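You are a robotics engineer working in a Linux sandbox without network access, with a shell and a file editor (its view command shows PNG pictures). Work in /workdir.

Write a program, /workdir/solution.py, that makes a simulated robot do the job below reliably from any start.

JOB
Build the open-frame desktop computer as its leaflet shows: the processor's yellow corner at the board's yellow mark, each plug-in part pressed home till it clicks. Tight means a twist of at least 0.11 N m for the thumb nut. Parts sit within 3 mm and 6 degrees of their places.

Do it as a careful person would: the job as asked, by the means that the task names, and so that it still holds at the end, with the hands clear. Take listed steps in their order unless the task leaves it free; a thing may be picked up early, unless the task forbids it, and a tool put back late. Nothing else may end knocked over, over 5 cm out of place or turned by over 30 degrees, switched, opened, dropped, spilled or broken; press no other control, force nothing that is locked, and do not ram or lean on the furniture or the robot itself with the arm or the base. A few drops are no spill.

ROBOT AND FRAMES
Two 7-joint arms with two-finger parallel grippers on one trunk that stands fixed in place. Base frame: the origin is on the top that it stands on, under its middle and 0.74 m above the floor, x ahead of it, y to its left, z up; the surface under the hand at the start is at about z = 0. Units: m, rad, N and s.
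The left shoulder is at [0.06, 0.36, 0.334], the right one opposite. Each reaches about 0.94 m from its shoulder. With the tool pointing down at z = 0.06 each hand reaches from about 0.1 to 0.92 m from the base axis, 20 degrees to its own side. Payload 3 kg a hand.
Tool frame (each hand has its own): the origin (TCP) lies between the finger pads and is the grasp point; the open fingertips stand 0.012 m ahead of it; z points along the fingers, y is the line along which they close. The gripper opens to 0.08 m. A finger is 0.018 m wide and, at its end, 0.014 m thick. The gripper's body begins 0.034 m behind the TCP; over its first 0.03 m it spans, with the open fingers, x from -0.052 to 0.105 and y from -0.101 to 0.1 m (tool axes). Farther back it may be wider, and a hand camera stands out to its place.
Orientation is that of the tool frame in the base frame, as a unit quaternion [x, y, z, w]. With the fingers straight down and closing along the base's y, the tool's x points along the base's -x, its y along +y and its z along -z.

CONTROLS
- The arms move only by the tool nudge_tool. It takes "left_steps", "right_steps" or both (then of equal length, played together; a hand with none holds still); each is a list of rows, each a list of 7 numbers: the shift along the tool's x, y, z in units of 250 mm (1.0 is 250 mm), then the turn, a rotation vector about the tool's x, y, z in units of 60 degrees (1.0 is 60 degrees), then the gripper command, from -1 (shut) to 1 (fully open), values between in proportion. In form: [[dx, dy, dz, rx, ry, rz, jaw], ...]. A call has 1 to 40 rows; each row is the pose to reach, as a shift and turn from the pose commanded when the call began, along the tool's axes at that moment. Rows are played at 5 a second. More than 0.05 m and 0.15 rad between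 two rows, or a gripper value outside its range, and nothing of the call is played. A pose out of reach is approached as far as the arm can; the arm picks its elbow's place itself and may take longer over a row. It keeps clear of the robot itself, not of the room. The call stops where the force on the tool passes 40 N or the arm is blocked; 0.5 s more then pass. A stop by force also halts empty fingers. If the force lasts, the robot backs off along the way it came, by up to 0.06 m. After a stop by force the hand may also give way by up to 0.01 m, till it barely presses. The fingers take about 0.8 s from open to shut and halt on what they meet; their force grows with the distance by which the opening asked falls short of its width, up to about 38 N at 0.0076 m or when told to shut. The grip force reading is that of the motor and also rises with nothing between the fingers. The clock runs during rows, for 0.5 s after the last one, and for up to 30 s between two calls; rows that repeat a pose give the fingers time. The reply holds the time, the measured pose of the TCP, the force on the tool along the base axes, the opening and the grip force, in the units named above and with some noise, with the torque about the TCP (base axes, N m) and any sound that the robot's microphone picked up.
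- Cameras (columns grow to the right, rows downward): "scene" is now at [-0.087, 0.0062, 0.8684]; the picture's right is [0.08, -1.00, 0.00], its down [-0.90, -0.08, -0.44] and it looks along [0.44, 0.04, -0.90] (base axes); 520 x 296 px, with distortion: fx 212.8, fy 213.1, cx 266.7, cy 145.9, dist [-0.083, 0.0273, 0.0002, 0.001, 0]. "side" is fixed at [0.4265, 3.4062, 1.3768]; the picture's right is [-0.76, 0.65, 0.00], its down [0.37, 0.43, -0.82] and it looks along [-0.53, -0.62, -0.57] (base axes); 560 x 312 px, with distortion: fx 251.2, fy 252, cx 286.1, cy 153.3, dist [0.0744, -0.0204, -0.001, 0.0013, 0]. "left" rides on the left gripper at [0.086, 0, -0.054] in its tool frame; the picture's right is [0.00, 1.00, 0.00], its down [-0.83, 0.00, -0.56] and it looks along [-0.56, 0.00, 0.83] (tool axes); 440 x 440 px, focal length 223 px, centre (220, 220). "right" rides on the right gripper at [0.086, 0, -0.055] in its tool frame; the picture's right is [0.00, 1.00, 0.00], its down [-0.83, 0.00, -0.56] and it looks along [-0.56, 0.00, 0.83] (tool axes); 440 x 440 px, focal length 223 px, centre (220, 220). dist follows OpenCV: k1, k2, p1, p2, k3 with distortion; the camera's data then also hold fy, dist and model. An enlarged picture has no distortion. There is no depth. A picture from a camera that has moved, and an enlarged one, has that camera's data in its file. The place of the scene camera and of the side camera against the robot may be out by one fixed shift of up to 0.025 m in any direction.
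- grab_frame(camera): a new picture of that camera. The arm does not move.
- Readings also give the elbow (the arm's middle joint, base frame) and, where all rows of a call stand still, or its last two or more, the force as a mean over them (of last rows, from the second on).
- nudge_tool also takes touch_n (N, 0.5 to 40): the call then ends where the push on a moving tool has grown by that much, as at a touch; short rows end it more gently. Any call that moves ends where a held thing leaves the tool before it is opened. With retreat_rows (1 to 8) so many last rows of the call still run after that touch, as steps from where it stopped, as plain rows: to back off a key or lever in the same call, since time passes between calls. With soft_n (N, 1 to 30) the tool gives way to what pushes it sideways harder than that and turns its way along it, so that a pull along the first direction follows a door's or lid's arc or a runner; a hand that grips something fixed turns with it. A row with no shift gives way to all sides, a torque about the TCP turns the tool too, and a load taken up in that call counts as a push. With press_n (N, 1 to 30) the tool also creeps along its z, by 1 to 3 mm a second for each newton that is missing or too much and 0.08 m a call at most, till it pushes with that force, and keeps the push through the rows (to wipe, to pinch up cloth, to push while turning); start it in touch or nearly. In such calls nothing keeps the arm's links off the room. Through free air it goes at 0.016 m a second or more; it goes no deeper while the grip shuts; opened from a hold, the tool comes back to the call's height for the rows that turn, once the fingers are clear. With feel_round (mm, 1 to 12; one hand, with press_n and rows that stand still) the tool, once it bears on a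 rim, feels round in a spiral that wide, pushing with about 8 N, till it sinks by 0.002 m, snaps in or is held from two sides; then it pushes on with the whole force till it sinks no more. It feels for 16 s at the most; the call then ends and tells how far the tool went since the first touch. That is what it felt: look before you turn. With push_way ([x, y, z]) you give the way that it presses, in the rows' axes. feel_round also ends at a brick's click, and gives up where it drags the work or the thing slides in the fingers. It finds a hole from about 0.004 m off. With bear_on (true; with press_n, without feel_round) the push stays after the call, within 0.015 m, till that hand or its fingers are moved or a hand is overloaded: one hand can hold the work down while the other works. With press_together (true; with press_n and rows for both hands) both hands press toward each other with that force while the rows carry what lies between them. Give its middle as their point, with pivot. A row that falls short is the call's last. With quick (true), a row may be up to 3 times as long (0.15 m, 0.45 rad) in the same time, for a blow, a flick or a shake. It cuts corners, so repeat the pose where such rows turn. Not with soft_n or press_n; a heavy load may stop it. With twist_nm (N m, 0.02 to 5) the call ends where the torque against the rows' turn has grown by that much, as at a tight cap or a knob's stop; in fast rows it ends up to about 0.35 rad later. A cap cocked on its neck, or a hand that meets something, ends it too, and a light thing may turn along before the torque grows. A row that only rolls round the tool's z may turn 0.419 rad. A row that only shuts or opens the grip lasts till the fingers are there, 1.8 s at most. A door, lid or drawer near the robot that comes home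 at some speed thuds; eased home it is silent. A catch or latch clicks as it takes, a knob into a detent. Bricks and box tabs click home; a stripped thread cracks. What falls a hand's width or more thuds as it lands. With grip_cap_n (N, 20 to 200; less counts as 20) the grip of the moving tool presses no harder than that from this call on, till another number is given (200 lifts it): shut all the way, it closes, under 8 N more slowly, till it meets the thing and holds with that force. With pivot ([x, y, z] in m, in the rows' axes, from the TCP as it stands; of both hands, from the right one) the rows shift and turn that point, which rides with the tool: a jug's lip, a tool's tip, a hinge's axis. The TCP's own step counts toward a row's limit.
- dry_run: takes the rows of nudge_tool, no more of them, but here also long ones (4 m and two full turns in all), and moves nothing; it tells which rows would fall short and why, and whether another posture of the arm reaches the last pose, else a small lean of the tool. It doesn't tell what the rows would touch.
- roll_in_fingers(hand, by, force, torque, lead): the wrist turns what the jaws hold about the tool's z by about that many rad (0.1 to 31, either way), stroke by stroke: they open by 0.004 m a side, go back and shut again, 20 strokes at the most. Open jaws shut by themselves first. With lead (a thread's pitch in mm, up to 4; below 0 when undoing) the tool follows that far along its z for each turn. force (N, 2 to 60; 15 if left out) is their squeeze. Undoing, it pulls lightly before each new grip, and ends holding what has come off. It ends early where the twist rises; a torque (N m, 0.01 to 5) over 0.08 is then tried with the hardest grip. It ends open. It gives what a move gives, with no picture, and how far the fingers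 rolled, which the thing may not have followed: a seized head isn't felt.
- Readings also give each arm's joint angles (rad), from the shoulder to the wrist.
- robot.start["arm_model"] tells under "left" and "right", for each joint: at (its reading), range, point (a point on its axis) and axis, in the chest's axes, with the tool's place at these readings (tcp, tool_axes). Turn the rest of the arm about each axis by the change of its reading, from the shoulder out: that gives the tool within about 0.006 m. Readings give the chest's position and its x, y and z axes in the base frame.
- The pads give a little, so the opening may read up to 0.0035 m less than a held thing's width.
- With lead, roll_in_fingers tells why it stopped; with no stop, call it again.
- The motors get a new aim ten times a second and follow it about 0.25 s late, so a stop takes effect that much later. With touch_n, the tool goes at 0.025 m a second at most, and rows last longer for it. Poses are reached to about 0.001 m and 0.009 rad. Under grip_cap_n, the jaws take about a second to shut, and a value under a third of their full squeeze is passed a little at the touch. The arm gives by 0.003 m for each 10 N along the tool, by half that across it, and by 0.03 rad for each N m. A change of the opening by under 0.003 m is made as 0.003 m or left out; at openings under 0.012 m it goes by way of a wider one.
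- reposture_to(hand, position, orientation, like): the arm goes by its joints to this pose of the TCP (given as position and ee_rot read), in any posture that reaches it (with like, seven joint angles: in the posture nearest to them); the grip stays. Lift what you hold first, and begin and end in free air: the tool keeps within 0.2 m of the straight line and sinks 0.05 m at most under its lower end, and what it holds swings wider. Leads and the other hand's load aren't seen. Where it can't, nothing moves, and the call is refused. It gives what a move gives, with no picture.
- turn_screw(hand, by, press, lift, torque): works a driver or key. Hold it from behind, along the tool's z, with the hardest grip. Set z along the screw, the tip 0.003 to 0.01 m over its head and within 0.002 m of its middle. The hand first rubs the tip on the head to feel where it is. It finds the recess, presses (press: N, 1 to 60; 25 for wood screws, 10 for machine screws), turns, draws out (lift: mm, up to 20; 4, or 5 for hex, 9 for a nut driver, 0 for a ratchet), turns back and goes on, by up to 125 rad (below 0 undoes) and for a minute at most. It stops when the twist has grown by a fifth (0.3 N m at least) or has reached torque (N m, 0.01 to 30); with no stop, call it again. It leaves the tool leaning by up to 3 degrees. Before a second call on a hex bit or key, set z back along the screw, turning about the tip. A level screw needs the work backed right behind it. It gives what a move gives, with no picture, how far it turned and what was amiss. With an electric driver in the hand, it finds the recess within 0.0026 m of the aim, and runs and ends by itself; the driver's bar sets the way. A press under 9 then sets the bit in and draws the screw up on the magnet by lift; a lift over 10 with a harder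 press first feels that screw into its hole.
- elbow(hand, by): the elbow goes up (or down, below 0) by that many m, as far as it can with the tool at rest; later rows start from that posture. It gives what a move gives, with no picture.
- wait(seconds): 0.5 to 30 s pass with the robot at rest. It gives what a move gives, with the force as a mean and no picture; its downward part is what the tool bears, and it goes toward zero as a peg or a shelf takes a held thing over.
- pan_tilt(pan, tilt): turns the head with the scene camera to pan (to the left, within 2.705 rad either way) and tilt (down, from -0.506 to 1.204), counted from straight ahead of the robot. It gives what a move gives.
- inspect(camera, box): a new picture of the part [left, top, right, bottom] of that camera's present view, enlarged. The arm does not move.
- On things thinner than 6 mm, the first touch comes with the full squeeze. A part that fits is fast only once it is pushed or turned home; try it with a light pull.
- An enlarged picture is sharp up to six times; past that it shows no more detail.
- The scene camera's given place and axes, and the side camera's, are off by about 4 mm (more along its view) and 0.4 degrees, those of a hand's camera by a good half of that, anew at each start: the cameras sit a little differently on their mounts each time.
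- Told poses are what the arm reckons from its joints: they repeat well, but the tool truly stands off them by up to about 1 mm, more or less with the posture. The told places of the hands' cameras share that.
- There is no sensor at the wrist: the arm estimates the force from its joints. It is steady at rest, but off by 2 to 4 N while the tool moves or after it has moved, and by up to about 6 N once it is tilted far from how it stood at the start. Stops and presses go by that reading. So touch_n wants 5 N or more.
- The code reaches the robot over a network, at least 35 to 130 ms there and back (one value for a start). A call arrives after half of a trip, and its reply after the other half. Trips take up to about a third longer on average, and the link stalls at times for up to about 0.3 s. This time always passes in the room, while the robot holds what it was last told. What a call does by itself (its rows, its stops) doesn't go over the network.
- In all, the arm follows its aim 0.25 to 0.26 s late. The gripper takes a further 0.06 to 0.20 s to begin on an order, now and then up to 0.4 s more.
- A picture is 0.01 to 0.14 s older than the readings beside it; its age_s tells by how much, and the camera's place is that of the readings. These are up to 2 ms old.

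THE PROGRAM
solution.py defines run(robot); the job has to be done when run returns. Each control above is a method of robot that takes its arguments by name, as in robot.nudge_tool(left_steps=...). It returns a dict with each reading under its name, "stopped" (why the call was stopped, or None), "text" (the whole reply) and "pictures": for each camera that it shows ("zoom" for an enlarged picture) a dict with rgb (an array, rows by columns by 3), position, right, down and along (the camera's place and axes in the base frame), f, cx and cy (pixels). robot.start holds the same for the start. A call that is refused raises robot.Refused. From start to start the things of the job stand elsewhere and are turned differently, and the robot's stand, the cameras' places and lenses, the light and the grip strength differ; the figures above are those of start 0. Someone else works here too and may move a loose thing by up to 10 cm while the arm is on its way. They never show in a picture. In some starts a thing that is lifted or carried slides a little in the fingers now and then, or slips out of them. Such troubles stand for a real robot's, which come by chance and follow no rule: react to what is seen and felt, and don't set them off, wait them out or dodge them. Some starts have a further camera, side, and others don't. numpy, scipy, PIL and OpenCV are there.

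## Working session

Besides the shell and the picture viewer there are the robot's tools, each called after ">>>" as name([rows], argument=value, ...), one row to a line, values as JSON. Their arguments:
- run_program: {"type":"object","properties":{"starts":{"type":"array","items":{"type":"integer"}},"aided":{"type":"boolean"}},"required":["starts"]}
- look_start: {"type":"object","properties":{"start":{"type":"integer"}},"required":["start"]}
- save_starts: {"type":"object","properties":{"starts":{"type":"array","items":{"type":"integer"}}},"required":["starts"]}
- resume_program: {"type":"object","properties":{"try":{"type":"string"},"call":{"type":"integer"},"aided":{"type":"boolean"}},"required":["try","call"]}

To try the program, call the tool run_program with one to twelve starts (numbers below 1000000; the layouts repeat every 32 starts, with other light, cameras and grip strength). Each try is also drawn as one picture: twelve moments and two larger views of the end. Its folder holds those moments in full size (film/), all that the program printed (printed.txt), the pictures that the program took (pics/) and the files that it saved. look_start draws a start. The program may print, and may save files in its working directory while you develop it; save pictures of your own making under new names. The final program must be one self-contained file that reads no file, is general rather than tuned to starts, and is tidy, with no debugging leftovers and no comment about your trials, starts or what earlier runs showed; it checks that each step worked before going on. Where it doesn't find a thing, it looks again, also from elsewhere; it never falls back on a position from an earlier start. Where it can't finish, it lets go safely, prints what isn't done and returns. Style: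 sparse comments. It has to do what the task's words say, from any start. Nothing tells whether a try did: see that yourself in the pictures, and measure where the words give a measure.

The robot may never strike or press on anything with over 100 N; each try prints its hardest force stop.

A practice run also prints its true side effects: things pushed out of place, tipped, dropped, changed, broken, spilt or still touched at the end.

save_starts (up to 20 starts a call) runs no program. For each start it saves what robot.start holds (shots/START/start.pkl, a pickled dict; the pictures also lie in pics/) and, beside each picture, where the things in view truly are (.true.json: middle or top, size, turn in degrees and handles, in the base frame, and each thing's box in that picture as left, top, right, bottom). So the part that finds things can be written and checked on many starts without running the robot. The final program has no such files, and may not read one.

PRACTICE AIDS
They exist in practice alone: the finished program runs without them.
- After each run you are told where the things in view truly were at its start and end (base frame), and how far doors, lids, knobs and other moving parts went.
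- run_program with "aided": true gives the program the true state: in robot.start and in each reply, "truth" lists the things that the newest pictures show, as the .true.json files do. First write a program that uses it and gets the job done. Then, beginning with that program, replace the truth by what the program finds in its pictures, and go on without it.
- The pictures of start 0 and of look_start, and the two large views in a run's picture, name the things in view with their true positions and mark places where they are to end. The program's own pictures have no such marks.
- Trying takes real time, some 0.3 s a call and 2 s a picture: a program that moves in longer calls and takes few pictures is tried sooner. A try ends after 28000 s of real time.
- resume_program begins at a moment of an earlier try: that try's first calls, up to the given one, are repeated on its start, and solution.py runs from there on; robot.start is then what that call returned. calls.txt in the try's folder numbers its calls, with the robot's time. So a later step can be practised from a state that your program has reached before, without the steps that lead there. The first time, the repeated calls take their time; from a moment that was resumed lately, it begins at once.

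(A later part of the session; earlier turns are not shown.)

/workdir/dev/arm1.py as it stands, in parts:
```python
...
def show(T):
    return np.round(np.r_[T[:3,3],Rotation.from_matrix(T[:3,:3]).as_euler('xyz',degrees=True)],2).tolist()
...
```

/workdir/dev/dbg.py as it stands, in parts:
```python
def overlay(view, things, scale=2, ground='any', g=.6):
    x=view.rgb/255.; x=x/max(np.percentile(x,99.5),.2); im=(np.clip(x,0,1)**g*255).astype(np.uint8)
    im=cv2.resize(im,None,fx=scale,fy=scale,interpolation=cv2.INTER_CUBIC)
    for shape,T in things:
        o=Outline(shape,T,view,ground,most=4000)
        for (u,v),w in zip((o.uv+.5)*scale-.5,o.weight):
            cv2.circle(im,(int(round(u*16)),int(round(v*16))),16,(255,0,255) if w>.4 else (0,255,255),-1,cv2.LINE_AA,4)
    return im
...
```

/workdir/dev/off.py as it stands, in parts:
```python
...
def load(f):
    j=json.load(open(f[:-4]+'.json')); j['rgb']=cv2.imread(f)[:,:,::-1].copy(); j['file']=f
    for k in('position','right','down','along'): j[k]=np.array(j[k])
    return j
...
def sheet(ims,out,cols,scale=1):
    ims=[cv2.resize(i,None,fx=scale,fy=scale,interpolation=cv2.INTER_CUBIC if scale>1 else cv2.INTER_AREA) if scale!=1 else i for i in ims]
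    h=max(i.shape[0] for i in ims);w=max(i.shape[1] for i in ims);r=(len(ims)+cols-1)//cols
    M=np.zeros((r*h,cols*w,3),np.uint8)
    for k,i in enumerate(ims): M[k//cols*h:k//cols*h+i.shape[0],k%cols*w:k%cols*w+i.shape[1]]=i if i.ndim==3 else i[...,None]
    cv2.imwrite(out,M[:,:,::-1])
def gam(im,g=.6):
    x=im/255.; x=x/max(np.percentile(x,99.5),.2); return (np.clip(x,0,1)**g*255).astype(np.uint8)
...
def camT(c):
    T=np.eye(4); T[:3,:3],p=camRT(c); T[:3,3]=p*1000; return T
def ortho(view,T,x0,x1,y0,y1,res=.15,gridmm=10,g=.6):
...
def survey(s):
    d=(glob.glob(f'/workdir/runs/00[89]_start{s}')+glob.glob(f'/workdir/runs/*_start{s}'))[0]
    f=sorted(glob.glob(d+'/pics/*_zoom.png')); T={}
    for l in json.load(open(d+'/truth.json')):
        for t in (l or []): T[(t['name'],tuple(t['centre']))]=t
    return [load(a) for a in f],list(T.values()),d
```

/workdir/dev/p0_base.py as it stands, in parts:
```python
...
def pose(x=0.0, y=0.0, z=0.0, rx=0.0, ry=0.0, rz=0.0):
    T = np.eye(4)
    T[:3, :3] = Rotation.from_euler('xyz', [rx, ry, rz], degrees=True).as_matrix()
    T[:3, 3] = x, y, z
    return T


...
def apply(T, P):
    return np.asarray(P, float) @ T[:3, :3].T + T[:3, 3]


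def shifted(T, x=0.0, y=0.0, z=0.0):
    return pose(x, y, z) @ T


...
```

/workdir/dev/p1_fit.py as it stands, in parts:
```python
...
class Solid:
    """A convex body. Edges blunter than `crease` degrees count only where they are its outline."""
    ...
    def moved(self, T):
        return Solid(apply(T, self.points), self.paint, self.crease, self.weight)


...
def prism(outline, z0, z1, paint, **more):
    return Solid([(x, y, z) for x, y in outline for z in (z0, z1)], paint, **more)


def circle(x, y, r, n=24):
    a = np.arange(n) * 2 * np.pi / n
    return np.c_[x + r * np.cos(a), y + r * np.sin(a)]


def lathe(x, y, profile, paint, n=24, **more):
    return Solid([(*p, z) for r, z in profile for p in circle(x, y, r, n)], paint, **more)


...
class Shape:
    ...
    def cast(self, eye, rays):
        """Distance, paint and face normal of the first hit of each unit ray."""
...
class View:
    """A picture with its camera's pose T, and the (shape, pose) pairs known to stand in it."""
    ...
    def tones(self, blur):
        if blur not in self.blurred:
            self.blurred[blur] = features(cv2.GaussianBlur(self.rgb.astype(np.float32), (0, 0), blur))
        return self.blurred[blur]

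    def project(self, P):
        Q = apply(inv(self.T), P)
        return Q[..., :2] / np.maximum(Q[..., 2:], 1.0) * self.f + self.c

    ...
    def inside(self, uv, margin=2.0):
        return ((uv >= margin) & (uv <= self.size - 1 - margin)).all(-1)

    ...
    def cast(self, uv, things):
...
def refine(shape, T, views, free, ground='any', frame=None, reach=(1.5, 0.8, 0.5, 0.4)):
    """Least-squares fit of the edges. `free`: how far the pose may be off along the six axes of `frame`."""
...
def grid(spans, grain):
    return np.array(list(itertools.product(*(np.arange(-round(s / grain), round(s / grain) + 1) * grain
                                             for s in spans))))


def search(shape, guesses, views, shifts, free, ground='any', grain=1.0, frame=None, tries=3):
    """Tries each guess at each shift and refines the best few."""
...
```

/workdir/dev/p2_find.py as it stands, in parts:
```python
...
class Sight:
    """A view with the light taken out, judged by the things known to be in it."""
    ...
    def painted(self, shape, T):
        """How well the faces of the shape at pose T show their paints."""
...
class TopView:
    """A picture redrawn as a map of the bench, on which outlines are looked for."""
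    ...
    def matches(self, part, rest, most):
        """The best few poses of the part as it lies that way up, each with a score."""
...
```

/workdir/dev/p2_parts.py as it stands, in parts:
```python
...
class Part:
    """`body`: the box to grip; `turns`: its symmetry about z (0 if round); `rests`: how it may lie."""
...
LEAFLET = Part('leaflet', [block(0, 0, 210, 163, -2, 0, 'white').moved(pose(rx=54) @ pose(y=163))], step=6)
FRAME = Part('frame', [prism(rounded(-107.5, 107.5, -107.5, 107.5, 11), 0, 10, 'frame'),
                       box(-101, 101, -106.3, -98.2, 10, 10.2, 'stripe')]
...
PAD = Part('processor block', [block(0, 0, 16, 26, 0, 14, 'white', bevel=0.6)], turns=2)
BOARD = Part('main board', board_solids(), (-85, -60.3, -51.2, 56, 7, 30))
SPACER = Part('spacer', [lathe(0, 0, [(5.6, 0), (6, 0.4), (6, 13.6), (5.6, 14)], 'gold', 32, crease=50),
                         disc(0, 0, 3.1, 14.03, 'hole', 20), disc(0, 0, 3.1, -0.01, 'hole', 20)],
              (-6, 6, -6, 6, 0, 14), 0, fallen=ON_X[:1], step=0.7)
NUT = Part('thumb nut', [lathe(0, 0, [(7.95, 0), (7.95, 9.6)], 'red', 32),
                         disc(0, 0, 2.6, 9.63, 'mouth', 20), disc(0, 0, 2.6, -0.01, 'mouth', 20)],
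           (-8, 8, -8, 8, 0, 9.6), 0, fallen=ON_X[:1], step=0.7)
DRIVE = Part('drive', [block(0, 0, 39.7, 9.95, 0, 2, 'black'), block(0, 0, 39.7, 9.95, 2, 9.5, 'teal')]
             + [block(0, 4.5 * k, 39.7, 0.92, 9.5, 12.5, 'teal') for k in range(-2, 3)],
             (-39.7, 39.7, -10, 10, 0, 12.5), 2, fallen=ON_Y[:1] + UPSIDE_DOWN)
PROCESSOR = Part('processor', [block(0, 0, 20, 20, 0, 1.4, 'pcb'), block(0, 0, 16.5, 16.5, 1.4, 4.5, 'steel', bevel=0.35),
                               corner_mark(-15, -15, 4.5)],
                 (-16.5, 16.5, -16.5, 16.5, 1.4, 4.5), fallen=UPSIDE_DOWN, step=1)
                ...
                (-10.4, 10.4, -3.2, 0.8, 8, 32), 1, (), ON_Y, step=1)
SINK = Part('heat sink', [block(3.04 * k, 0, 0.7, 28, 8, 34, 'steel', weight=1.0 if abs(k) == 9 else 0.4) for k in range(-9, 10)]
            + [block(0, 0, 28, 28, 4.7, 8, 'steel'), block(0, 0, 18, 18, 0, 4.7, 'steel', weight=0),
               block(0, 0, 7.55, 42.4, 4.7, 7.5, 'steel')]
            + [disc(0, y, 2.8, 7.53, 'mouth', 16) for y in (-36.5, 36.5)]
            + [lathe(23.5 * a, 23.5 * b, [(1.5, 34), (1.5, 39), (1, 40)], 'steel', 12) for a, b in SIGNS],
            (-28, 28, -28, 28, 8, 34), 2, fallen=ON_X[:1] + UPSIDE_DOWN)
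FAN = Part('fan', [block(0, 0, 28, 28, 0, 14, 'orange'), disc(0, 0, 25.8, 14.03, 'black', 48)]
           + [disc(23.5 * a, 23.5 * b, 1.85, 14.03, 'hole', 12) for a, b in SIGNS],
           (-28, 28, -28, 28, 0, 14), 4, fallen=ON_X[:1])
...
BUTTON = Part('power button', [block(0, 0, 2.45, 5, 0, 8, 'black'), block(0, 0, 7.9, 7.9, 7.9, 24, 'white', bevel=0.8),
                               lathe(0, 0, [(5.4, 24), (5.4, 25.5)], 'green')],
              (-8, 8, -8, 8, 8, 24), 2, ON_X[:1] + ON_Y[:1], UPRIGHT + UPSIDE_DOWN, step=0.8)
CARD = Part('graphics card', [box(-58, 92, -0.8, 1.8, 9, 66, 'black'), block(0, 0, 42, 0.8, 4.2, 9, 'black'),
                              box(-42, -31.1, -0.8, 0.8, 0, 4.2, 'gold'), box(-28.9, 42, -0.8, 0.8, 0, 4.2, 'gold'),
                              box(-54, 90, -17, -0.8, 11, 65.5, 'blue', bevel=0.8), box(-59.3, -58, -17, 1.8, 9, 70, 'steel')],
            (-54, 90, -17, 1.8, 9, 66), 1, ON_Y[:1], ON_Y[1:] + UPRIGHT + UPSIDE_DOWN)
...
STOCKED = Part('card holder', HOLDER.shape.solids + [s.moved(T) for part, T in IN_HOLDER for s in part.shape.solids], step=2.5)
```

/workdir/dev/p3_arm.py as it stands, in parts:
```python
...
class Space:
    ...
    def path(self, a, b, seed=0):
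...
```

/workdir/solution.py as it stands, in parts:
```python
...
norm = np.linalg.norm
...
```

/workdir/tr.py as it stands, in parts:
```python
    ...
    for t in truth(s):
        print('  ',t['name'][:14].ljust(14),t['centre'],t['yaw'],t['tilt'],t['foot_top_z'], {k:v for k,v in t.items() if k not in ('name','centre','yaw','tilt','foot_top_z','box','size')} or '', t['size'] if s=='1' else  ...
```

View /workdir/v/c.png

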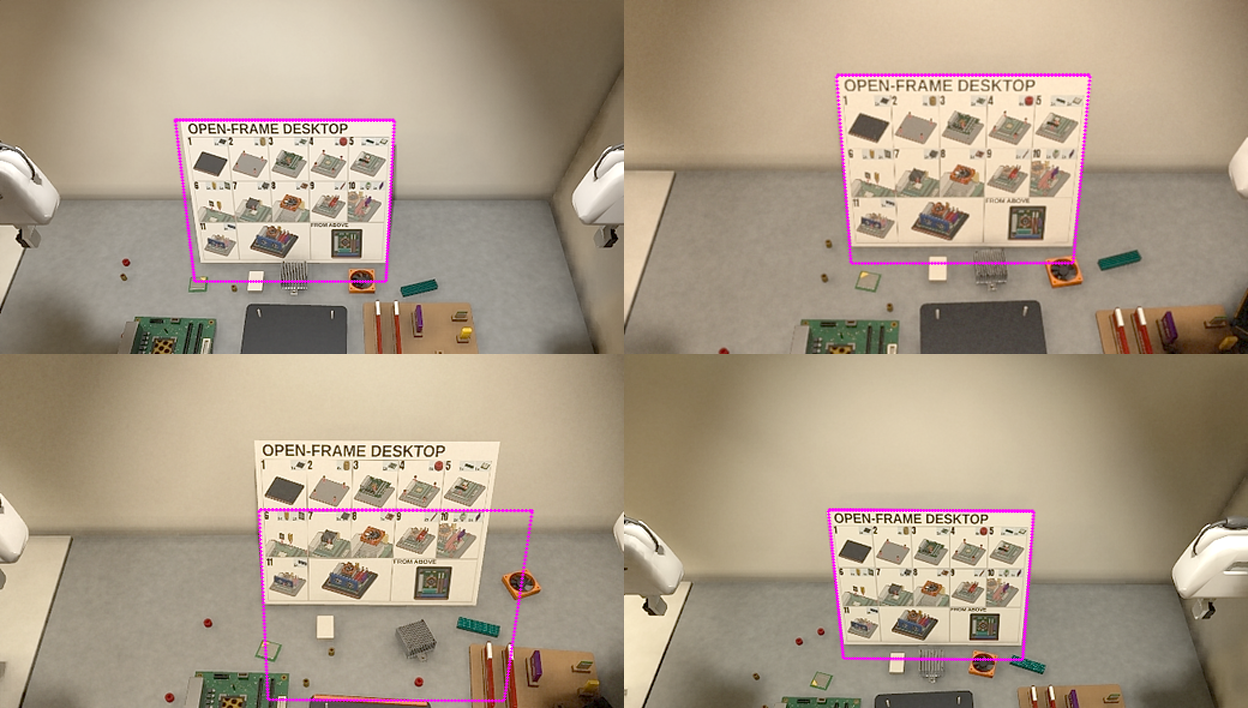

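```bash
cd /workdir && sed -i "s/^LEAFLET = .*/LEAFLET = Part('leaflet', [block(0, 148.5, 210, 148.5, -2, 0, 'white').moved(pose(rx=63))], step=6)/" dev/p2_parts.py && cat > t10.py <<'E'
import sys,time,pickle; sys.path.insert(0,'dev')
from off import *
R=pickle.load(open('v/coarse.pk','rb')); ims=[]
for s in range(16):
    P,T,d=survey(s)
    v0=View(P[0],camT(P[0]))
    f=search(LEAFLET.shape,[pose(540,0,0,rz=-90)],[v0],grid((160,260,0),6),(8,8,15,.5,.5,1),'any',6)
    b=[t for t in T if t['name']=='main board'][0]; e=R[s][1][1][:2,3]-1000*np.array(b['centre'][:2])
    T0=shifted(f.T,-e[0],-e[1]); T0[2,3]=0
    vs=[View(c,camT(c)) for c in P[2:]]
    g=refine(LEAFLET.shape,T0,vs,(15,15,1,.3,.3,1),'table',frame=T0,reach=(12,8,5,3,2))
    print(s,'%.2f'%f.score,np.round(f.T[:3,3]),np.round(T0[:2,3]),'%.2f'%g.score,show(g.T),[t['centre'] for t in T if 'leaf' in t['name']])
    if s in(0,2): ims+=[overlay(v0,[(LEAFLET.shape,f.T)],1)]+[overlay(vs[i],[(LEAFLET.shape,g.T)],1) for i in(1,5)]
sheet(ims,'v/c.png',3)
E
python t10.py
```

```text
0 0.79 [578.  75.   7.] [576.  83.] 0.55 [590.5, 87.59, -1.23, -0.79, -0.2, -91.4] [[0.683, 0.09, 0.133]]
1 0.69 [595. -17.  -4.] [586. -26.] 0.53 [591.21, -25.17, 0.51, -0.45, -0.08, -90.16] []
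2 0.71 [597. -80.  -9.] [591. -67.] 0.76 [596.7, -68.99, 0.06, -0.34, 0.16, -90.69] []
3 0.73 [519.  48.  -3.] [538.  40.] 0.63 [539.99, 37.8, -0.84, -0.79, -0.41, -90.44] [[0.633, 0.04, 0.133]]
4 0.66 [584. -61.  -7.] [596. -58.] 0.72 [585.89, -60.13, 0.24, -0.14, 0.08, -90.4] [[0.683, -0.06, 0.133]]
5 0.68 [589.  50.  -3.] [589.  40.] 0.79 [588.59, 37.73, 0.57, -0.33, -0.19, -90.07] []
6 0.71 [576. -59.   0.] [588. -61.] 0.61 [587.89, -63.48, -0.43, -0.49, 0.04, -90.48] []
7 0.70 [ 529. -121.   -2.] [ 537. -108.] 0.77 [536.17, -111.95, -0.61, -0.55, -0.08, -89.93] []
8 0.64 [594. -78.  -7.] [591. -62.] 0.71 [588.66, -58.61, -0.34, -0.22, 0.31, -89.51] []
9 0.68 [600. -73.  -4.] [585. -61.] 0.65 [590.52, -61.67, 0.83, -0.31, -0.21, -90.36] []
10 0.68 [607.  38.   2.] [588.  41.] 0.69 [589.48, 38.76, 0.6, -0.24, -0.1, -90.38] []
11 0.71 [603. -20.  -5.] [596. -30.] 0.71 [594.16, -31.26, -0.01, -0.39, 0.13, -90.61] [[0.688, -0.032, 0.133]]
12 0.69 [494.   7.  -8.] [498.  -9.] 0.42 [493.69, -9.62, -0.01, 0.09, -0.18, -88.98] [[0.583, -0.01, 0.133]]
13 0.69 [521. -22.  -0.] [534. -15.] 0.42 [538.79, -3.69, -0.06, -0.72, 0.06, -90.72] []
14 0.72 [596.  53.  -2.] [583.  34.] 0.74 [588.54, 39.49, -0.03, -0.39, 0.12, -89.8] []
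15 0.72 [589.  60.   0.] [588.  55.] 0.51 [590.2, 53.22, 0.55, -1.27, -0.68, -89.73] []
```

```bash
cd /workdir && cat > t11.py <<'E'
import sys,time,pickle; sys.path.insert(0,'dev')
from off import *
R=pickle.load(open('v/coarse.pk','rb')); ims=[]
MAT=Part('mat',[box(-620,620,-700,0,-2,0,'table')],step=6)
for s in range(16):
    P,T,d=survey(s)
    c=load(sorted(glob.glob(d+'/pics/*_scene.png'))[-1]); K=np.array([[c['f'],0,c['cx']-.5],[0,c['fy'],c['cy']-.5],[0,0,1]]); K2=K.copy(); K2[1,1]=c['f']
    c['rgb']=cv2.undistort(c['rgb'],K,np.array(c['dist']),None,K2)
    b=[t for t in T if t['name']=='main board'][0]; e=R[s][1][1][:2,3]-1000*np.array(b['centre'][:2])
    v0=View(c,shifted(camT(c),-e[0],-e[1]))
    f=search(LEAFLET.shape,[pose(540,0,0,rz=-90)],[v0],grid((160,260,0),6),(8,8,15,.5,.5,1),'any',6)
    v0.others=[(LEAFLET.shape,f.T)]
    m=search(MAT.shape,[pose(f.T[0,3]+180,f.T[1,3],0,rz=-90)],[v0],grid((60,60,0),6),(8,8,15,.1,.1,.5),'any',6)
    vs=[View(c,camT(c)) for c in P[2:]]; T0=m.T.copy(); T0[2,3]=0
    g=refine(MAT.shape,T0,vs,(15,15,.1,.01,.01,.1),'any',frame=T0,reach=(20,12,8,5,3))
    print(s,'%.2f'%f.score,np.round(f.T[:3,3]),'%.2f'%m.score,np.round(m.T[:3,3]),'%.2f'%g.score,show(g.T))
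    if s in(1,11): ims+=[overlay(v0,[(MAT.shape,m.T)],1)]+[overlay(vs[i],[(MAT.shape,g.T)],1) for i in(0,4,7)]
sheet(ims,'v/c.png',4,.8)
E
python t11.py
```

```text
0 0.73 [587.  89. -11.] 0.18 [780.  86.   0.] 0.28 [773.33, 83.06, -0.0, 0.01, 0.01, -90.23]
1 0.68 [584. -26.  -3.] 0.23 [780. -56.   4.] 0.33 [773.6, -49.5, 0.0, 0.0, 0.02, -90.11]
2 0.69 [591. -67.  -9.] 0.23 [779. -56.   1.] 0.28 [777.69, -52.98, -0.0, 0.01, -0.01, -89.9]
3 0.74 [537.  40.  -4.] 0.27 [740.  45.   5.] 0.28 [736.44, 48.5, 0.0, -0.07, -0.01, -90.03]
4 0.68 [586. -58.  -9.] 0.27 [780. -51.  -1.] 0.35 [771.96, -51.06, -0.0, -0.0, 0.0, -90.02]
5 0.70 [586.  40.  -2.] 0.27 [808.  49.  -4.] 0.21 [817.5, 42.11, 0.0, -0.04, -0.03, -89.73]
6 0.74 [586. -61.  -0.] 0.20 [713. -50.  -3.] 0.22 [709.67, -50.01, 0.0, -0.01, -0.01, -90.07]
7 0.72 [ 535. -109.   -2.] 0.25 [ 753. -104.    2.] 0.34 [744.56, -103.23, 0.0, 0.01, 0.01, -90.02]
8 0.68 [582. -61. -10.] 0.22 [780. -58.  -3.] 0.29 [770.4, -52.5, 0.01, -0.04, -0.01, -90.14]
9 0.70 [583. -61.  -4.] 0.23 [778. -58.   3.] 0.30 [775.12, -54.41, 0.0, -0.03, -0.02, -89.89]
10 0.69 [586.  41.   2.] 0.25 [805.  44.   7.] 0.34 [818.37, 46.0, 0.01, 0.04, 0.04, -90.07]
11 0.68 [593. -29.  -5.] 0.24 [793. -53.   2.] 0.32 [786.66, -50.95, -0.0, -0.01, -0.03, -89.92]
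12 0.73 [487.  -8.  -9.] 0.23 [703.  -9.  -2.] 0.42 [705.82, -9.52, 0.08, -0.0, -0.0, -90.07]
13 0.70 [532. -15.   1.] 0.26 [740. -16.   6.] 0.25 [734.57, -2.54, -0.02, -0.06, -0.07, -90.29]
14 0.72 [581.  35.  -2.] 0.25 [784.  44.   0.] 0.34 [772.81, 46.82, 0.02, -0.0, 0.03, -90.22]
15 0.74 [589.  54. -10.] 0.27 [809.  44.  -6.] 0.36 [818.05, 43.74, -0.0, -0.01, -0.01, -90.17]
```

View /workdir/v/c.png

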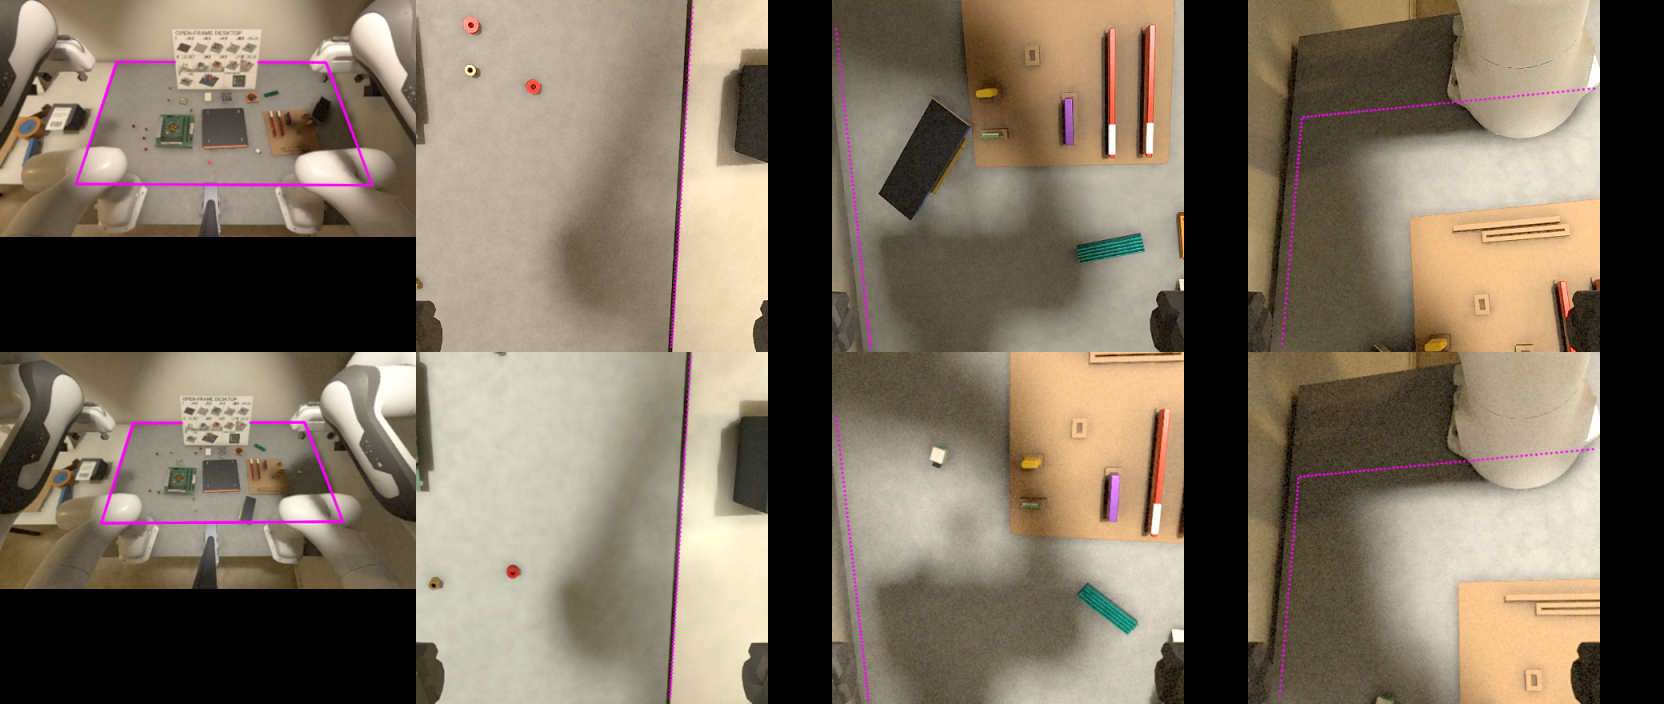

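```bash
cd /workdir && python - <<'E'
import sys; sys.path.insert(0,'dev')
from off import *
ims=[]
P,T,d=survey(0)
vs=[View(c,camT(c)) for c in P[2:]]
ims.append(ortho(vs[6],pose(0,0,12,rz=-90),-100,380,-120,200,.6,20,.6))
ims.append(ortho(vs[7],pose(0,0,12,rz=-90),200,680,-120,200,.6,20,.6))
P,T,d=survey(12)
vs=[View(c,camT(c)) for c in P[2:]]
ims.append(ortho(vs[2],pose(0,0,12,rz=-90),-380,100,-120,200,.6,20,.6))
c=load('shots/0/pics/000_side.png'); ims.append(cv2.resize(gam(c['rgb'])[40:200,150:390],None,fx=3.3,fy=3.3,interpolation=cv2.INTER_CUBIC))
sheet(ims,'v/c.png',2)
E
```

```text
(no output)
```

View /workdir/v/c.png

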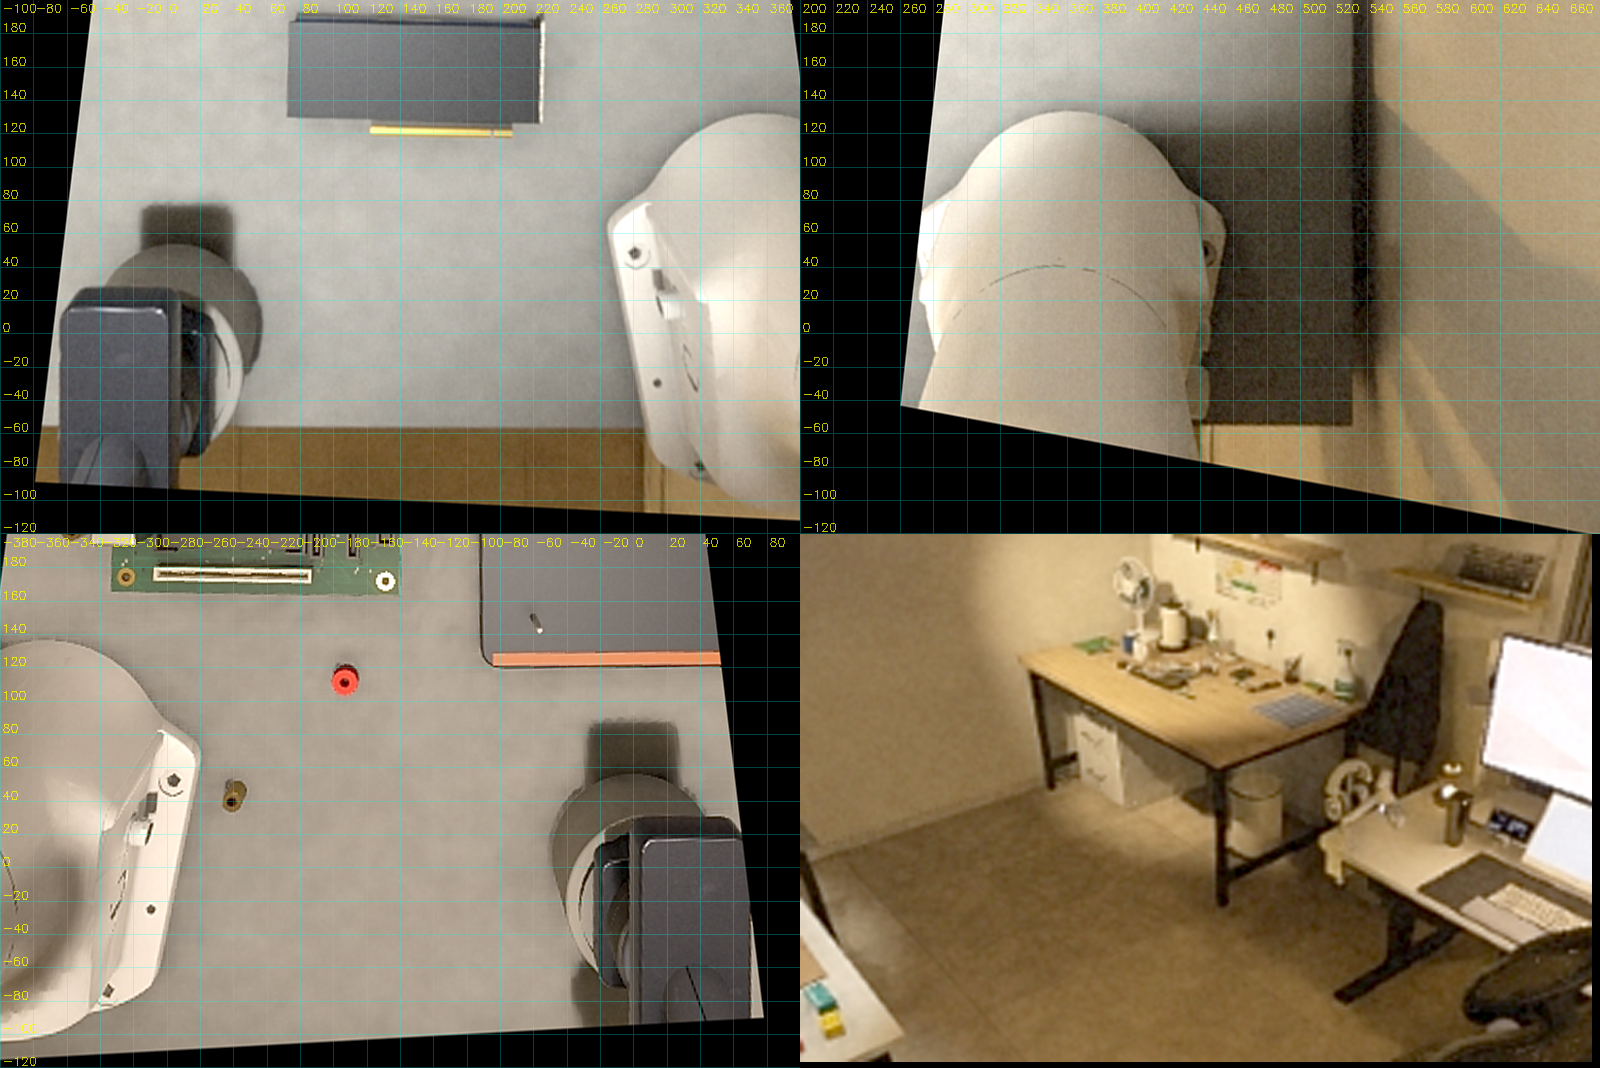

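```bash
cd /workdir && python - <<'E'
s=open('/workdir/dev/p2_parts.py').read()
s=s.replace("FRAME = Part(","""MAT = Part('mat', [box(-620, 630, -900, 0, -2, 0, 'table')], step=6)
FOOTING = Part('robot', [lathe(0, 0, [(54, 0), (54, 20), (44, 70)], 'frame'), box(-80, 68, -30, 30, 60, 135, 'black')] + [
    solid.moved(pose(60, y)) for y in (-360, 360) for solid in (
        prism([(14, -96), (14, 96), (-140, -74), (-140, 74)], 0, 16, 'white'),
        Solid([(*p, z) for x, r, z in ((0, 74, 0), (0, 74, 30), (0, 57, 140), (-90, 66, 0), (-90, 60, 95))
               for p in circle(x, 0, r)], 'white'),
        lathe(0, 0, [(58, 140), (58, 333)], 'white'))], step=5)
FRAME = Part(""")
open('/workdir/dev/p2_parts.py','w').write(s)
E
cat > t12.py <<'E'
import sys,time,pickle; sys.path.insert(0,'dev')
from off import *
R=pickle.load(open('v/coarse.pk','rb'))
NAMES={SPACER:'brass spacer',NUT:'thumb nut',DRIVE:'drive module',PROCESSOR:'processor',SINK:'heat sink',FAN:'cooling fan',BUTTON:'power button module',CARD:'graphics card',PAD:'processor block'}
def world(s):
    P,T,d=survey(s); g=lambda n:[t for t in T if t['name']==n][0]
    TT=lambda t,z:pose(1000*t['centre'][0],1000*t['centre'][1],z,rz=t['yaw'])
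    vs=[View(c,camT(c)) for c in P[2:]]
    b=g('main board'); e=R[s][1][1][:2,3]-1000*np.array(b['centre'][:2])
    L=search(LEAFLET.shape,[pose(540,0,0,rz=-90)],[View(P[0],shifted(camT(P[0]),-e[0],-e[1]))],grid((160,260,0),6),(8,8,15,.5,.5,1),'any',6).T; L[2,3]=0
    H=TT(g('power module'),0)@pose(5,-60,0)
    things=[(FRAME.shape,TT(g('open computer frame'),0)),(BOARD.shape,TT(b,23)),(STOCKED.shape,H),(LEAFLET.shape,L),(FOOTING.shape,pose())]
    for v in vs: v.others=things
    return vs,T,L
if __name__=='__main__':
  out=[]
  for s in map(int,sys.argv[1:]):
    vs,T,L=world(s); t0=time.time()
    B=np.array([(-60,L[1,3]-640),(L[0,3]+180,L[1,3]+590)])
    for vi,v in enumerate(vs):
        si=Sight(v); tv=TopView(si,2,B)
        for part,n in NAMES.items():
            for ri,rest in enumerate(part.rests):
                for k,(sc,G) in enumerate(tv.matches(part,rest,7 if part.turns==0 else 3)):
                    if sc<.35: continue
                    f=refine(part.shape,G,[v],(3,3,3,1,1,5 if part.turns else 0),'table',frame=pose(*apply(G,part.shape.middle)),reach=(3,2,1.5,1.2))
                    X=apply(f.T,part.shape.middle); ts=[t for t in T if t['name']==n]
                    dist=min([norm(X[:2]-1000*np.array(t['centre'][:2])) for t in ts]+[999 if ts else -1])
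                    out.append((s,vi,part.name,ri,k,sc,f.score,f.count,si.painted(part.shape,f.T),dist,*X))
    print(s,'%.1f'%(time.time()-t0),end=' ',flush=True)
  pickle.dump(out,open(f'v/det{sys.argv[1]}.pk','wb'))
E
export OMP_NUM_THREADS=1; (python t12.py 0 1 2 3 4 5 6 7 &  python t12.py 8 9 10 11 12 13 14 15; wait)
cat > t13.py <<'E'
import pickle,numpy as np
np.set_printoptions(suppress=True,precision=2,linewidth=170)
D=pickle.load(open('v/det0.pk','rb'))+pickle.load(open('v/det8.pk','rb'))
for n in dict.fromkeys(d[2] for d in D):
    A=np.array([d[:2]+d[3:] for d in D if d[2]==n]); tot=A[:,5]+.5*A[:,7]
    ok=(A[:,8]>=0)&(A[:,8]<8); bad=A[:,8]>40
    best={}
    for a,t in zip(A[ok],tot[ok]):
        k=[k for k in best if k[0]==a[0] and np.hypot(k[1]-a[9],k[2]-a[10])<12]; k=k[0] if k else (a[0],a[9],a[10])
        if k not in best or t>best[k][0]: best[k]=(t,a)
    print('==',n,len(best),'found')
    for t,a in sorted(best.values(),key=lambda x:x[0])[:3]: print('  low  %.2f'%t,a)
    for i in np.argsort(-tot*bad)[:4]: print('  fake %.2f'%tot[i],A[i])
E
python t13.py
```

```text
8 9.1 0 9.1 1 8.7 9 9.0 2 9.4 10 10.1 3 9.6 11 8.9 12 9.3 4 10.1 13 9.0 5 9.2 6 8.5 14 9.6 7 8.9 15 9.5 == spacer 60 found
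  low  0.28 [  0.     2.     0.     2.     0.75   0.37  93.    -0.19   4.95 191.89 147.23   6.62]
  low  0.58 [ 13.     2.     0.     0.     1.19   0.3  132.     0.56   3.64  30.33 129.39   7.73]
  low  0.72 [  7.     1.     0.     0.     1.34   0.4   94.     0.63   2.14 440.86  94.19   7.59]
  fake 1.45 [ 13.     0.     0.     2.     1.32   0.95  18.     1.    48.01 359.8  329.17   7.08]
  fake 1.44 [   3.      7.      0.      2.      0.69    0.95    9.      0.99  756.33  340.32 -357.93    6.93]
  fake 1.44 [   3.      4.      0.      1.      0.83    0.97   13.      0.93  760.82  338.26 -362.35    7.02]
  fake 1.43 [ 13.     1.     0.     1.     1.09   0.93   8.     1.    45.13 358.06 333.04   7.05]
== thumb nut 64 found
  low  0.86 [  7.     1.     0.     1.     1.34   0.42 139.7    0.88   4.21 466.48 212.63   4.51]
  low  0.97 [  7.     1.     0.     0.     1.34   0.51 111.7    0.93   4.14 480.19 137.37   4.24]
  low  0.99 [ 13.     0.     0.     2.     1.34   0.51 109.7    0.95   7.15 455.72 325.62   3.92]
  fake 1.38 [  11.      6.      0.      0.      0.66    0.88   10.      1.    422.57  339.61 -288.32    4.86]
  fake 1.34 [  11.      6.      0.      1.      0.66    0.87   12.      0.93  389.19  338.82 -247.84    4.69]
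  fake 1.30 [   1.      6.      0.      2.      0.64    0.96    7.      0.67  337.99  305.55 -304.8     4.76]
  fake 1.28 [   3.      6.      0.      6.      0.42    0.79   13.      1.    445.38  344.03 -224.4     4.72]
== drive 15 found
  low  0.95 [   5.      5.      0.      0.      1.35    0.53  378.65    0.85    1.95  623.15 -240.58    6.86]
  low  1.05 [  13.      7.      0.      0.      1.34    0.64  244.6     0.82    2.56  241.54 -472.7     6.12]
  low  1.08 [  11.      5.      0.      0.      1.33    0.63  378.65    0.91    1.71  569.3  -321.69    5.07]
  fake 0.66 [   1.      5.      0.      1.      0.64    0.47  321.95    0.38   41.63  567.81 -359.92    7.36]
  fake 0.61 [ 12.     2.     0.     2.     0.71   0.32 231.4    0.58 536.58 349.88 224.45   6.56]
  fake 0.57 [ 12.     2.     0.     0.     0.72   0.46  80.7    0.22 567.05 328.4  249.78   6.1 ]
  fake 0.56 [   9.      4.      0.      1.      0.64    0.52  236.35    0.08   42.78  284.64 -552.17    5.29]
== processor 16 found
  low  1.12 [  6.     1.     0.     0.     1.14   0.69 439.97   0.86   2.56 519.15 103.61   4.25]
  low  1.18 [ 12.     5.     0.     0.     1.13   0.78 432.97   0.8    5.47 409.01 -11.62  12.58]
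  low  1.20 [ 13.     1.     0.     0.     1.05   0.82 433.97   0.77   4.76 417.12 187.27   2.27]
  fake 1.17 [ 12.     0.     0.     0.     0.56   0.93  89.     0.49 315.67 318.82 285.21   2.2 ]
  fake 1.09 [  5.     2.     0.     2.     0.54   0.8   85.     0.6  273.05 278.13 252.81   2.44]
  fake 1.03 [  5.     2.     0.     1.     0.56   0.77  88.     0.53 295.84 254.79 254.51   2.45]
  fake 0.96 [  0.     2.     0.     0.     0.64   0.76  82.     0.4  223.64 308.25 270.     1.99]
== heat sink 8 found
  low  0.42 [  3.     1.     0.     1.     0.59   0.42 165.82   0.     0.67 474.46  40.6   19.59]
  low  0.42 [   2.      5.      0.      0.      0.58    0.42  151.9     0.      4.85  497.51 -153.82   19.75]
  low  0.43 [   7.      5.      0.      0.      0.59    0.43  110.97    0.      6.15  470.81 -127.3    19.53]
  fake 0.60 [  12.      5.      0.      0.      0.59    0.6    52.72    0.    465.63  522.01 -120.35   19.87]
  fake 0.57 [  3.     5.     0.     1.     0.54   0.57  11.63   0.   164.47 586.43 -79.97  20.16]
  fake 0.53 [  12.      5.      0.      1.      0.55    0.53   51.25    0.    473.13  522.1  -127.9    20.66]
  fake 0.53 [  4.     5.     0.     1.     0.59   0.53  36.41   0.   135.44 628.66  -8.05  20.56]
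== power button 15 found
  low  0.38 [   7.      7.      1.      1.      0.41    0.66   87.     -0.55    3.55  261.08 -367.02    7.54]
  low  0.74 [   4.      7.      0.      0.      0.64    0.82   93.     -0.15    4.06  228.33 -380.26    8.19]
  low  0.79 [   6.      5.      1.      0.      0.91    0.65  133.      0.28    1.29  376.79 -164.27    7.59]
  fake 1.22 [  4.     3.     0.     0.     0.38   0.91  32.     0.63 860.03 -33.44 436.05   7.22]
  fake 1.03 [  1.     1.     1.     0.     0.58   0.97  20.     0.13 327.77 349.99  91.02   7.73]
  fake 1.01 [  1.     1.     0.     1.     0.58   0.96  20.     0.1  327.52 349.26  91.04   7.76]
  fake 0.99 [  7.     2.     0.     0.     0.58   0.92  22.     0.14 417.83 331.69  47.31   7.65]
== graphics card 16 found
  low  0.48 [  6.     6.     0.     0.     0.92   0.56 509.35  -0.18   4.52 191.51 -36.5    8.95]
  low  0.77 [   2.      7.      0.      0.      1.04    0.65  474.7     0.22    5.71  293.07 -479.01    8.87]
  low  0.82 [   8.      7.      0.      0.      1.06    0.75  464.35    0.14    0.9   267.54 -484.72   17.88]
  fake 1.07 [  3.     1.     0.     2.     0.44   0.72  22.     0.7  636.6  592.23 108.79   8.97]
  fake 1.03 [  9.     5.     0.     1.     0.56   0.74  10.     0.59 417.62 642.56   8.71   9.69]
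  fake 0.96 [ 12.     1.     0.     1.     0.47   0.57  31.     0.78 583.14 542.7   54.08   8.97]
  fake 0.93 [ 15.     0.     0.     2.     0.44   0.93  43.     0.   530.01 326.83 285.04   9.57]
== processor block 3 found
  low  0.77 [ 12.     5.     0.     0.     0.8    0.62 131.39   0.31   5.94 420.86   5.83   5.2 ]
  low  1.16 [ 11.     5.     0.     0.     1.34   0.75 131.39   0.82   1.38 532.06  19.12   4.99]
  low  1.22 [  3.     1.     0.     0.     1.4    0.76 113.39   0.92   1.84 481.62 121.74   8.73]
  fake 0.93 [ 12.     2.     0.     2.     0.42   0.78  16.85   0.3  480.02  36.39 285.87   7.82]
  fake 0.92 [  12.      6.      0.      2.      0.41    0.81   23.85    0.22  497.7    16.12 -288.03    7.48]
  fake 0.83 [  12.      6.      0.      1.      0.42    0.78   38.2     0.1   482.87   32.1  -284.86    7.79]
  fake 0.74 [  12.      4.      0.      0.      0.7     0.37   99.7     0.75  533.51  293.65 -517.84    7.69]
== fan 11 found
  low  0.69 [  0.     5.     0.     0.     1.13   0.45 408.89   0.47   6.59 527.96 -65.63   7.64]
  low  0.72 [  3.     5.     0.     0.     1.12   0.44 400.15   0.55   1.99 479.08 -78.52   7.04]
  low  0.78 [  12.      5.      0.      0.      1.15    0.49  399.55    0.59    3.36  398.79 -107.64    5.67]
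  fake 0.93 [   7.      5.      0.      1.      0.52    0.85    6.05    0.17   97.74  576.5  -245.52    7.1 ]
  fake 0.57 [  12.      5.      0.      2.      0.44    0.51   81.89    0.12  121.36  520.33 -113.57    7.04]
  fake 0.49 [   1.      4.      0.      0.      0.67    0.3   388.54    0.38  335.03  416.04 -527.77    6.74]
  fake 0.44 [ 15.     0.     0.     0.     0.45   0.29 194.13   0.3  433.58 608.58 238.64   7.74]
```

```bash
cd /workdir && sed -i "s/weight=1.0 if abs(k) == 9 else 0.4/weight=1.0 if abs(k) == 9 else 0.12/" dev/p2_parts.py && cat > t14.py <<'E'
from t12 import *
acc={}; ims=[]
for s in range(16):
    vs,T,L=world(s)
    for v in vs:
        si=Sight(v)
        things=[(sh,G,'big%d'%i) for i,(sh,G) in enumerate(v.others[:4])]
        for part,n in NAMES.items():
            for t in T:
                if t['name']==n and v.inside(v.project(1000*np.array(t['centre'])),40):
                    X=1000*np.array(t['centre'])
                    if part in(CARD,BUTTON):
                        tv=TopView(si,2,np.array([X[:2]-100,X[:2]+100])); m=max([tv.matches(part,r,1)[0] for r in part.rests],key=lambda a:a[0]); G=shifted(m[1],z=max(0,1000*t['foot_top_z'][0]))
                    else: G=pose(X[0],X[1],1000*t['foot_top_z'][0],rz=t['yaw'])
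                    G=search(part.shape,[G],[v],grid((6,6,0),1),(2,2,2,1,1,1),'table',1.5).T
                    things.append((part.shape,G,part.name))
                    if part is SINK: ims.append(ortho(v,G@pose(z=30),-50,50,-50,50,.7,0))
        uv=np.random.default_rng(0).uniform(0,440,(25000,2))
        _,paint,nrm,which=v.cast(uv,[t[:2] for t in things]); tones,_=si.at(uv)
        for i,t in enumerate(things):
            for p in np.unique(paint[which==i]):
                m=(which==i)&(paint==p)&(nrm[:,2]>.4)
                if m.sum()>4: acc.setdefault((PAINTS[p],t[2]),[]).append(np.median(tones[m],0))
for k in sorted(acc):
    a=np.array(acc[k]); print(k,len(a),np.round(TONES[PAINTS.index(k[0])],2),*[np.round(np.percentile(a,q,0),2) for q in(5,50,95)])
print(TONES[TABLE]); sheet(ims,'v/c.png',8)
E
python t14.py
```

```text
('black', 'big1') 47 [ 3.7   0.   -0.05] [ 3.95 -0.28 -0.  ] [ 4.17 -0.03  0.01] [4.45 0.02 0.08]
('black', 'fan') 12 [ 3.7   0.   -0.05] [ 3.76 -0.01 -0.08] [3.96 0.06 0.02] [4.2  0.11 0.12]
('black', 'graphics card') 17 [ 3.7   0.   -0.05] [ 3.82 -0.02 -0.03] [ 4.11  0.   -0.02] [4.4  0.01 0.03]
('black', 'power button') 9 [ 3.7   0.   -0.05] [ 3.94 -0.03  0.05] [4.34 0.04 0.08] [4.61 0.08 0.38]
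('cream', 'big1') 40 [5.36 0.05 0.17] [ 4.54 -0.02  0.07] [4.88 0.02 0.11] [5.14 0.04 0.17]
('frame', 'big0') 64 [ 3.93  0.   -0.08] [ 3.96 -0.   -0.08] [ 3.97 -0.   -0.07] [ 4.06 -0.   -0.07]
('frame', 'big1') 40 [ 3.93  0.   -0.08] [ 4.02 -0.14 -0.04] [ 4.35 -0.04 -0.02] [ 4.58 -0.    0.04]
('gold', 'big1') 52 [4.79 0.28 1.21] [ 3.9  -0.33  0.06] [ 4.54 -0.05  0.79] [5.2  0.15 1.05]
('gold', 'graphics card') 17 [4.79 0.28 1.21] [4.56 0.08 0.48] [5.06 0.23 0.78] [5.25 0.3  0.99]
('gold', 'spacer') 73 [4.79 0.28 1.21] [4.11 0.04 0.14] [4.41 0.2  0.51] [5.07 0.24 0.64]
('hole', 'fan') 7 [3.47 0.   0.  ] [4.53 0.59 0.49] [4.68 0.72 1.  ] [4.71 0.81 1.12]
('hole', 'spacer') 32 [3.47 0.   0.  ] [3.36 0.   0.04] [3.96 0.25 0.55] [5.24 0.31 0.84]
('mouth', 'big1') 47 [2.48 0.   0.  ] [ 3.83 -0.4   0.  ] [ 4.25 -0.    0.03] [4.96 0.04 0.15]
('mouth', 'big2') 53 [2.48 0.   0.  ] [4.05 0.3  0.53] [4.36 0.33 0.6 ] [4.83 0.4  0.74]
('mouth', 'heat sink') 6 [2.48 0.   0.  ] [4.17 0.04 0.1 ] [4.5  0.05 0.11] [4.7  0.09 0.2 ]
('mouth', 'thumb nut') 11 [2.48 0.   0.  ] [3.32 0.67 0.31] [3.69 1.21 0.58] [4.05 1.58 0.91]
('orange', 'fan') 12 [4.73 0.68 1.32] [4.82 0.56 0.73] [4.93 0.61 0.85] [5.1  0.64 0.97]
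('pcb', 'big1') 56 [ 4.23 -0.84  0.03] [ 4.06 -0.35  0.03] [ 4.21 -0.27  0.04] [ 4.27 -0.08  0.12]
('pcb', 'big2') 14 [ 4.23 -0.84  0.03] [ 4.06 -0.24  0.15] [ 4.77 -0.06  0.32] [5.41 0.18 0.6 ]
('pcb', 'processor') 18 [ 4.23 -0.84  0.03] [ 4.16 -0.46  0.09] [ 4.35 -0.3   0.16] [ 4.5  -0.18  0.2 ]
('purple', 'big2') 30 [ 4.16  0.96 -0.83] [ 3.81  0.33 -0.53] [ 4.44  0.69 -0.45] [4.85 0.73 0.22]
('rack', 'big2') 64 [4.77 0.33 0.62] [4.67 0.31 0.58] [4.75 0.32 0.61] [4.78 0.32 0.61]
('red', 'big2') 41 [4.1  1.62 0.81] [3.97 0.54 0.62] [4.33 1.3  0.92] [4.71 1.49 1.09]
('red', 'thumb nut') 77 [4.1  1.62 0.81] [3.74 0.92 0.45] [4.07 1.31 0.75] [4.63 1.44 0.88]
('steel', 'big0') 2 [5.09 0.   0.01] [4.59 0.03 0.01] [4.62 0.05 0.03] [4.65 0.06 0.06]
('steel', 'big1') 52 [5.09 0.   0.01] [ 4.27 -0.11 -0.13] [ 5.22 -0.01  0.01] [5.64 0.01 0.11]
('steel', 'big2') 16 [5.09 0.   0.01] [ 4.23 -0.29  0.13] [4.81 0.04 0.26] [5.49 0.26 0.5 ]
('steel', 'graphics card') 17 [5.09 0.   0.01] [4.26 0.03 0.06] [4.73 0.05 0.1 ] [5.19 0.1  0.2 ]
('steel', 'heat sink') 13 [5.09 0.   0.01] [4.66 0.01 0.03] [4.76 0.03 0.07] [4.92 0.04 0.1 ]
('steel', 'processor') 18 [5.09 0.   0.01] [4.83 0.01 0.04] [5.06 0.04 0.09] [5.24 0.07 0.16]
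('stripe', 'big0') 33 [4.84 0.68 0.98] [4.5  0.46 0.48] [4.72 0.53 0.59] [4.81 0.63 0.71]
('teal', 'drive') 22 [ 4.41 -1.9  -0.88] [ 3.99 -1.57 -0.71] [ 4.17 -1.09 -0.46] [ 4.58 -0.65 -0.26]
('white', 'big2') 24 [5.41 0.01 0.04] [5.27 0.05 0.14] [5.56 0.09 0.2 ] [5.7  0.17 0.4 ]
('white', 'big3') 46 [5.41 0.01 0.04] [3.92 0.02 0.05] [5.33 0.02 0.06] [5.42 0.06 0.14]
('white', 'power button') 18 [5.41 0.01 0.04] [5.28 0.01 0.06] [5.35 0.03 0.09] [5.47 0.07 0.16]
('white', 'processor block') 5 [5.41 0.01 0.04] [5.17 0.04 0.11] [5.39 0.05 0.12] [5.43 0.06 0.14]
('yellow', 'big1') 36 [4.93 0.24 1.86] [ 4.24 -0.09  0.19] [4.63 0.11 0.71] [4.91 0.18 0.93]
('yellow', 'big2') 27 [4.93 0.24 1.86] [4.82 0.22 1.04] [5.14 0.28 1.33] [5.24 0.35 1.57]
('yellow', 'processor') 18 [4.93 0.24 1.86] [4.98 0.15 0.67] [5.14 0.19 0.92] [5.21 0.25 1.13]
[4.782 0.017 0.06 ]
```

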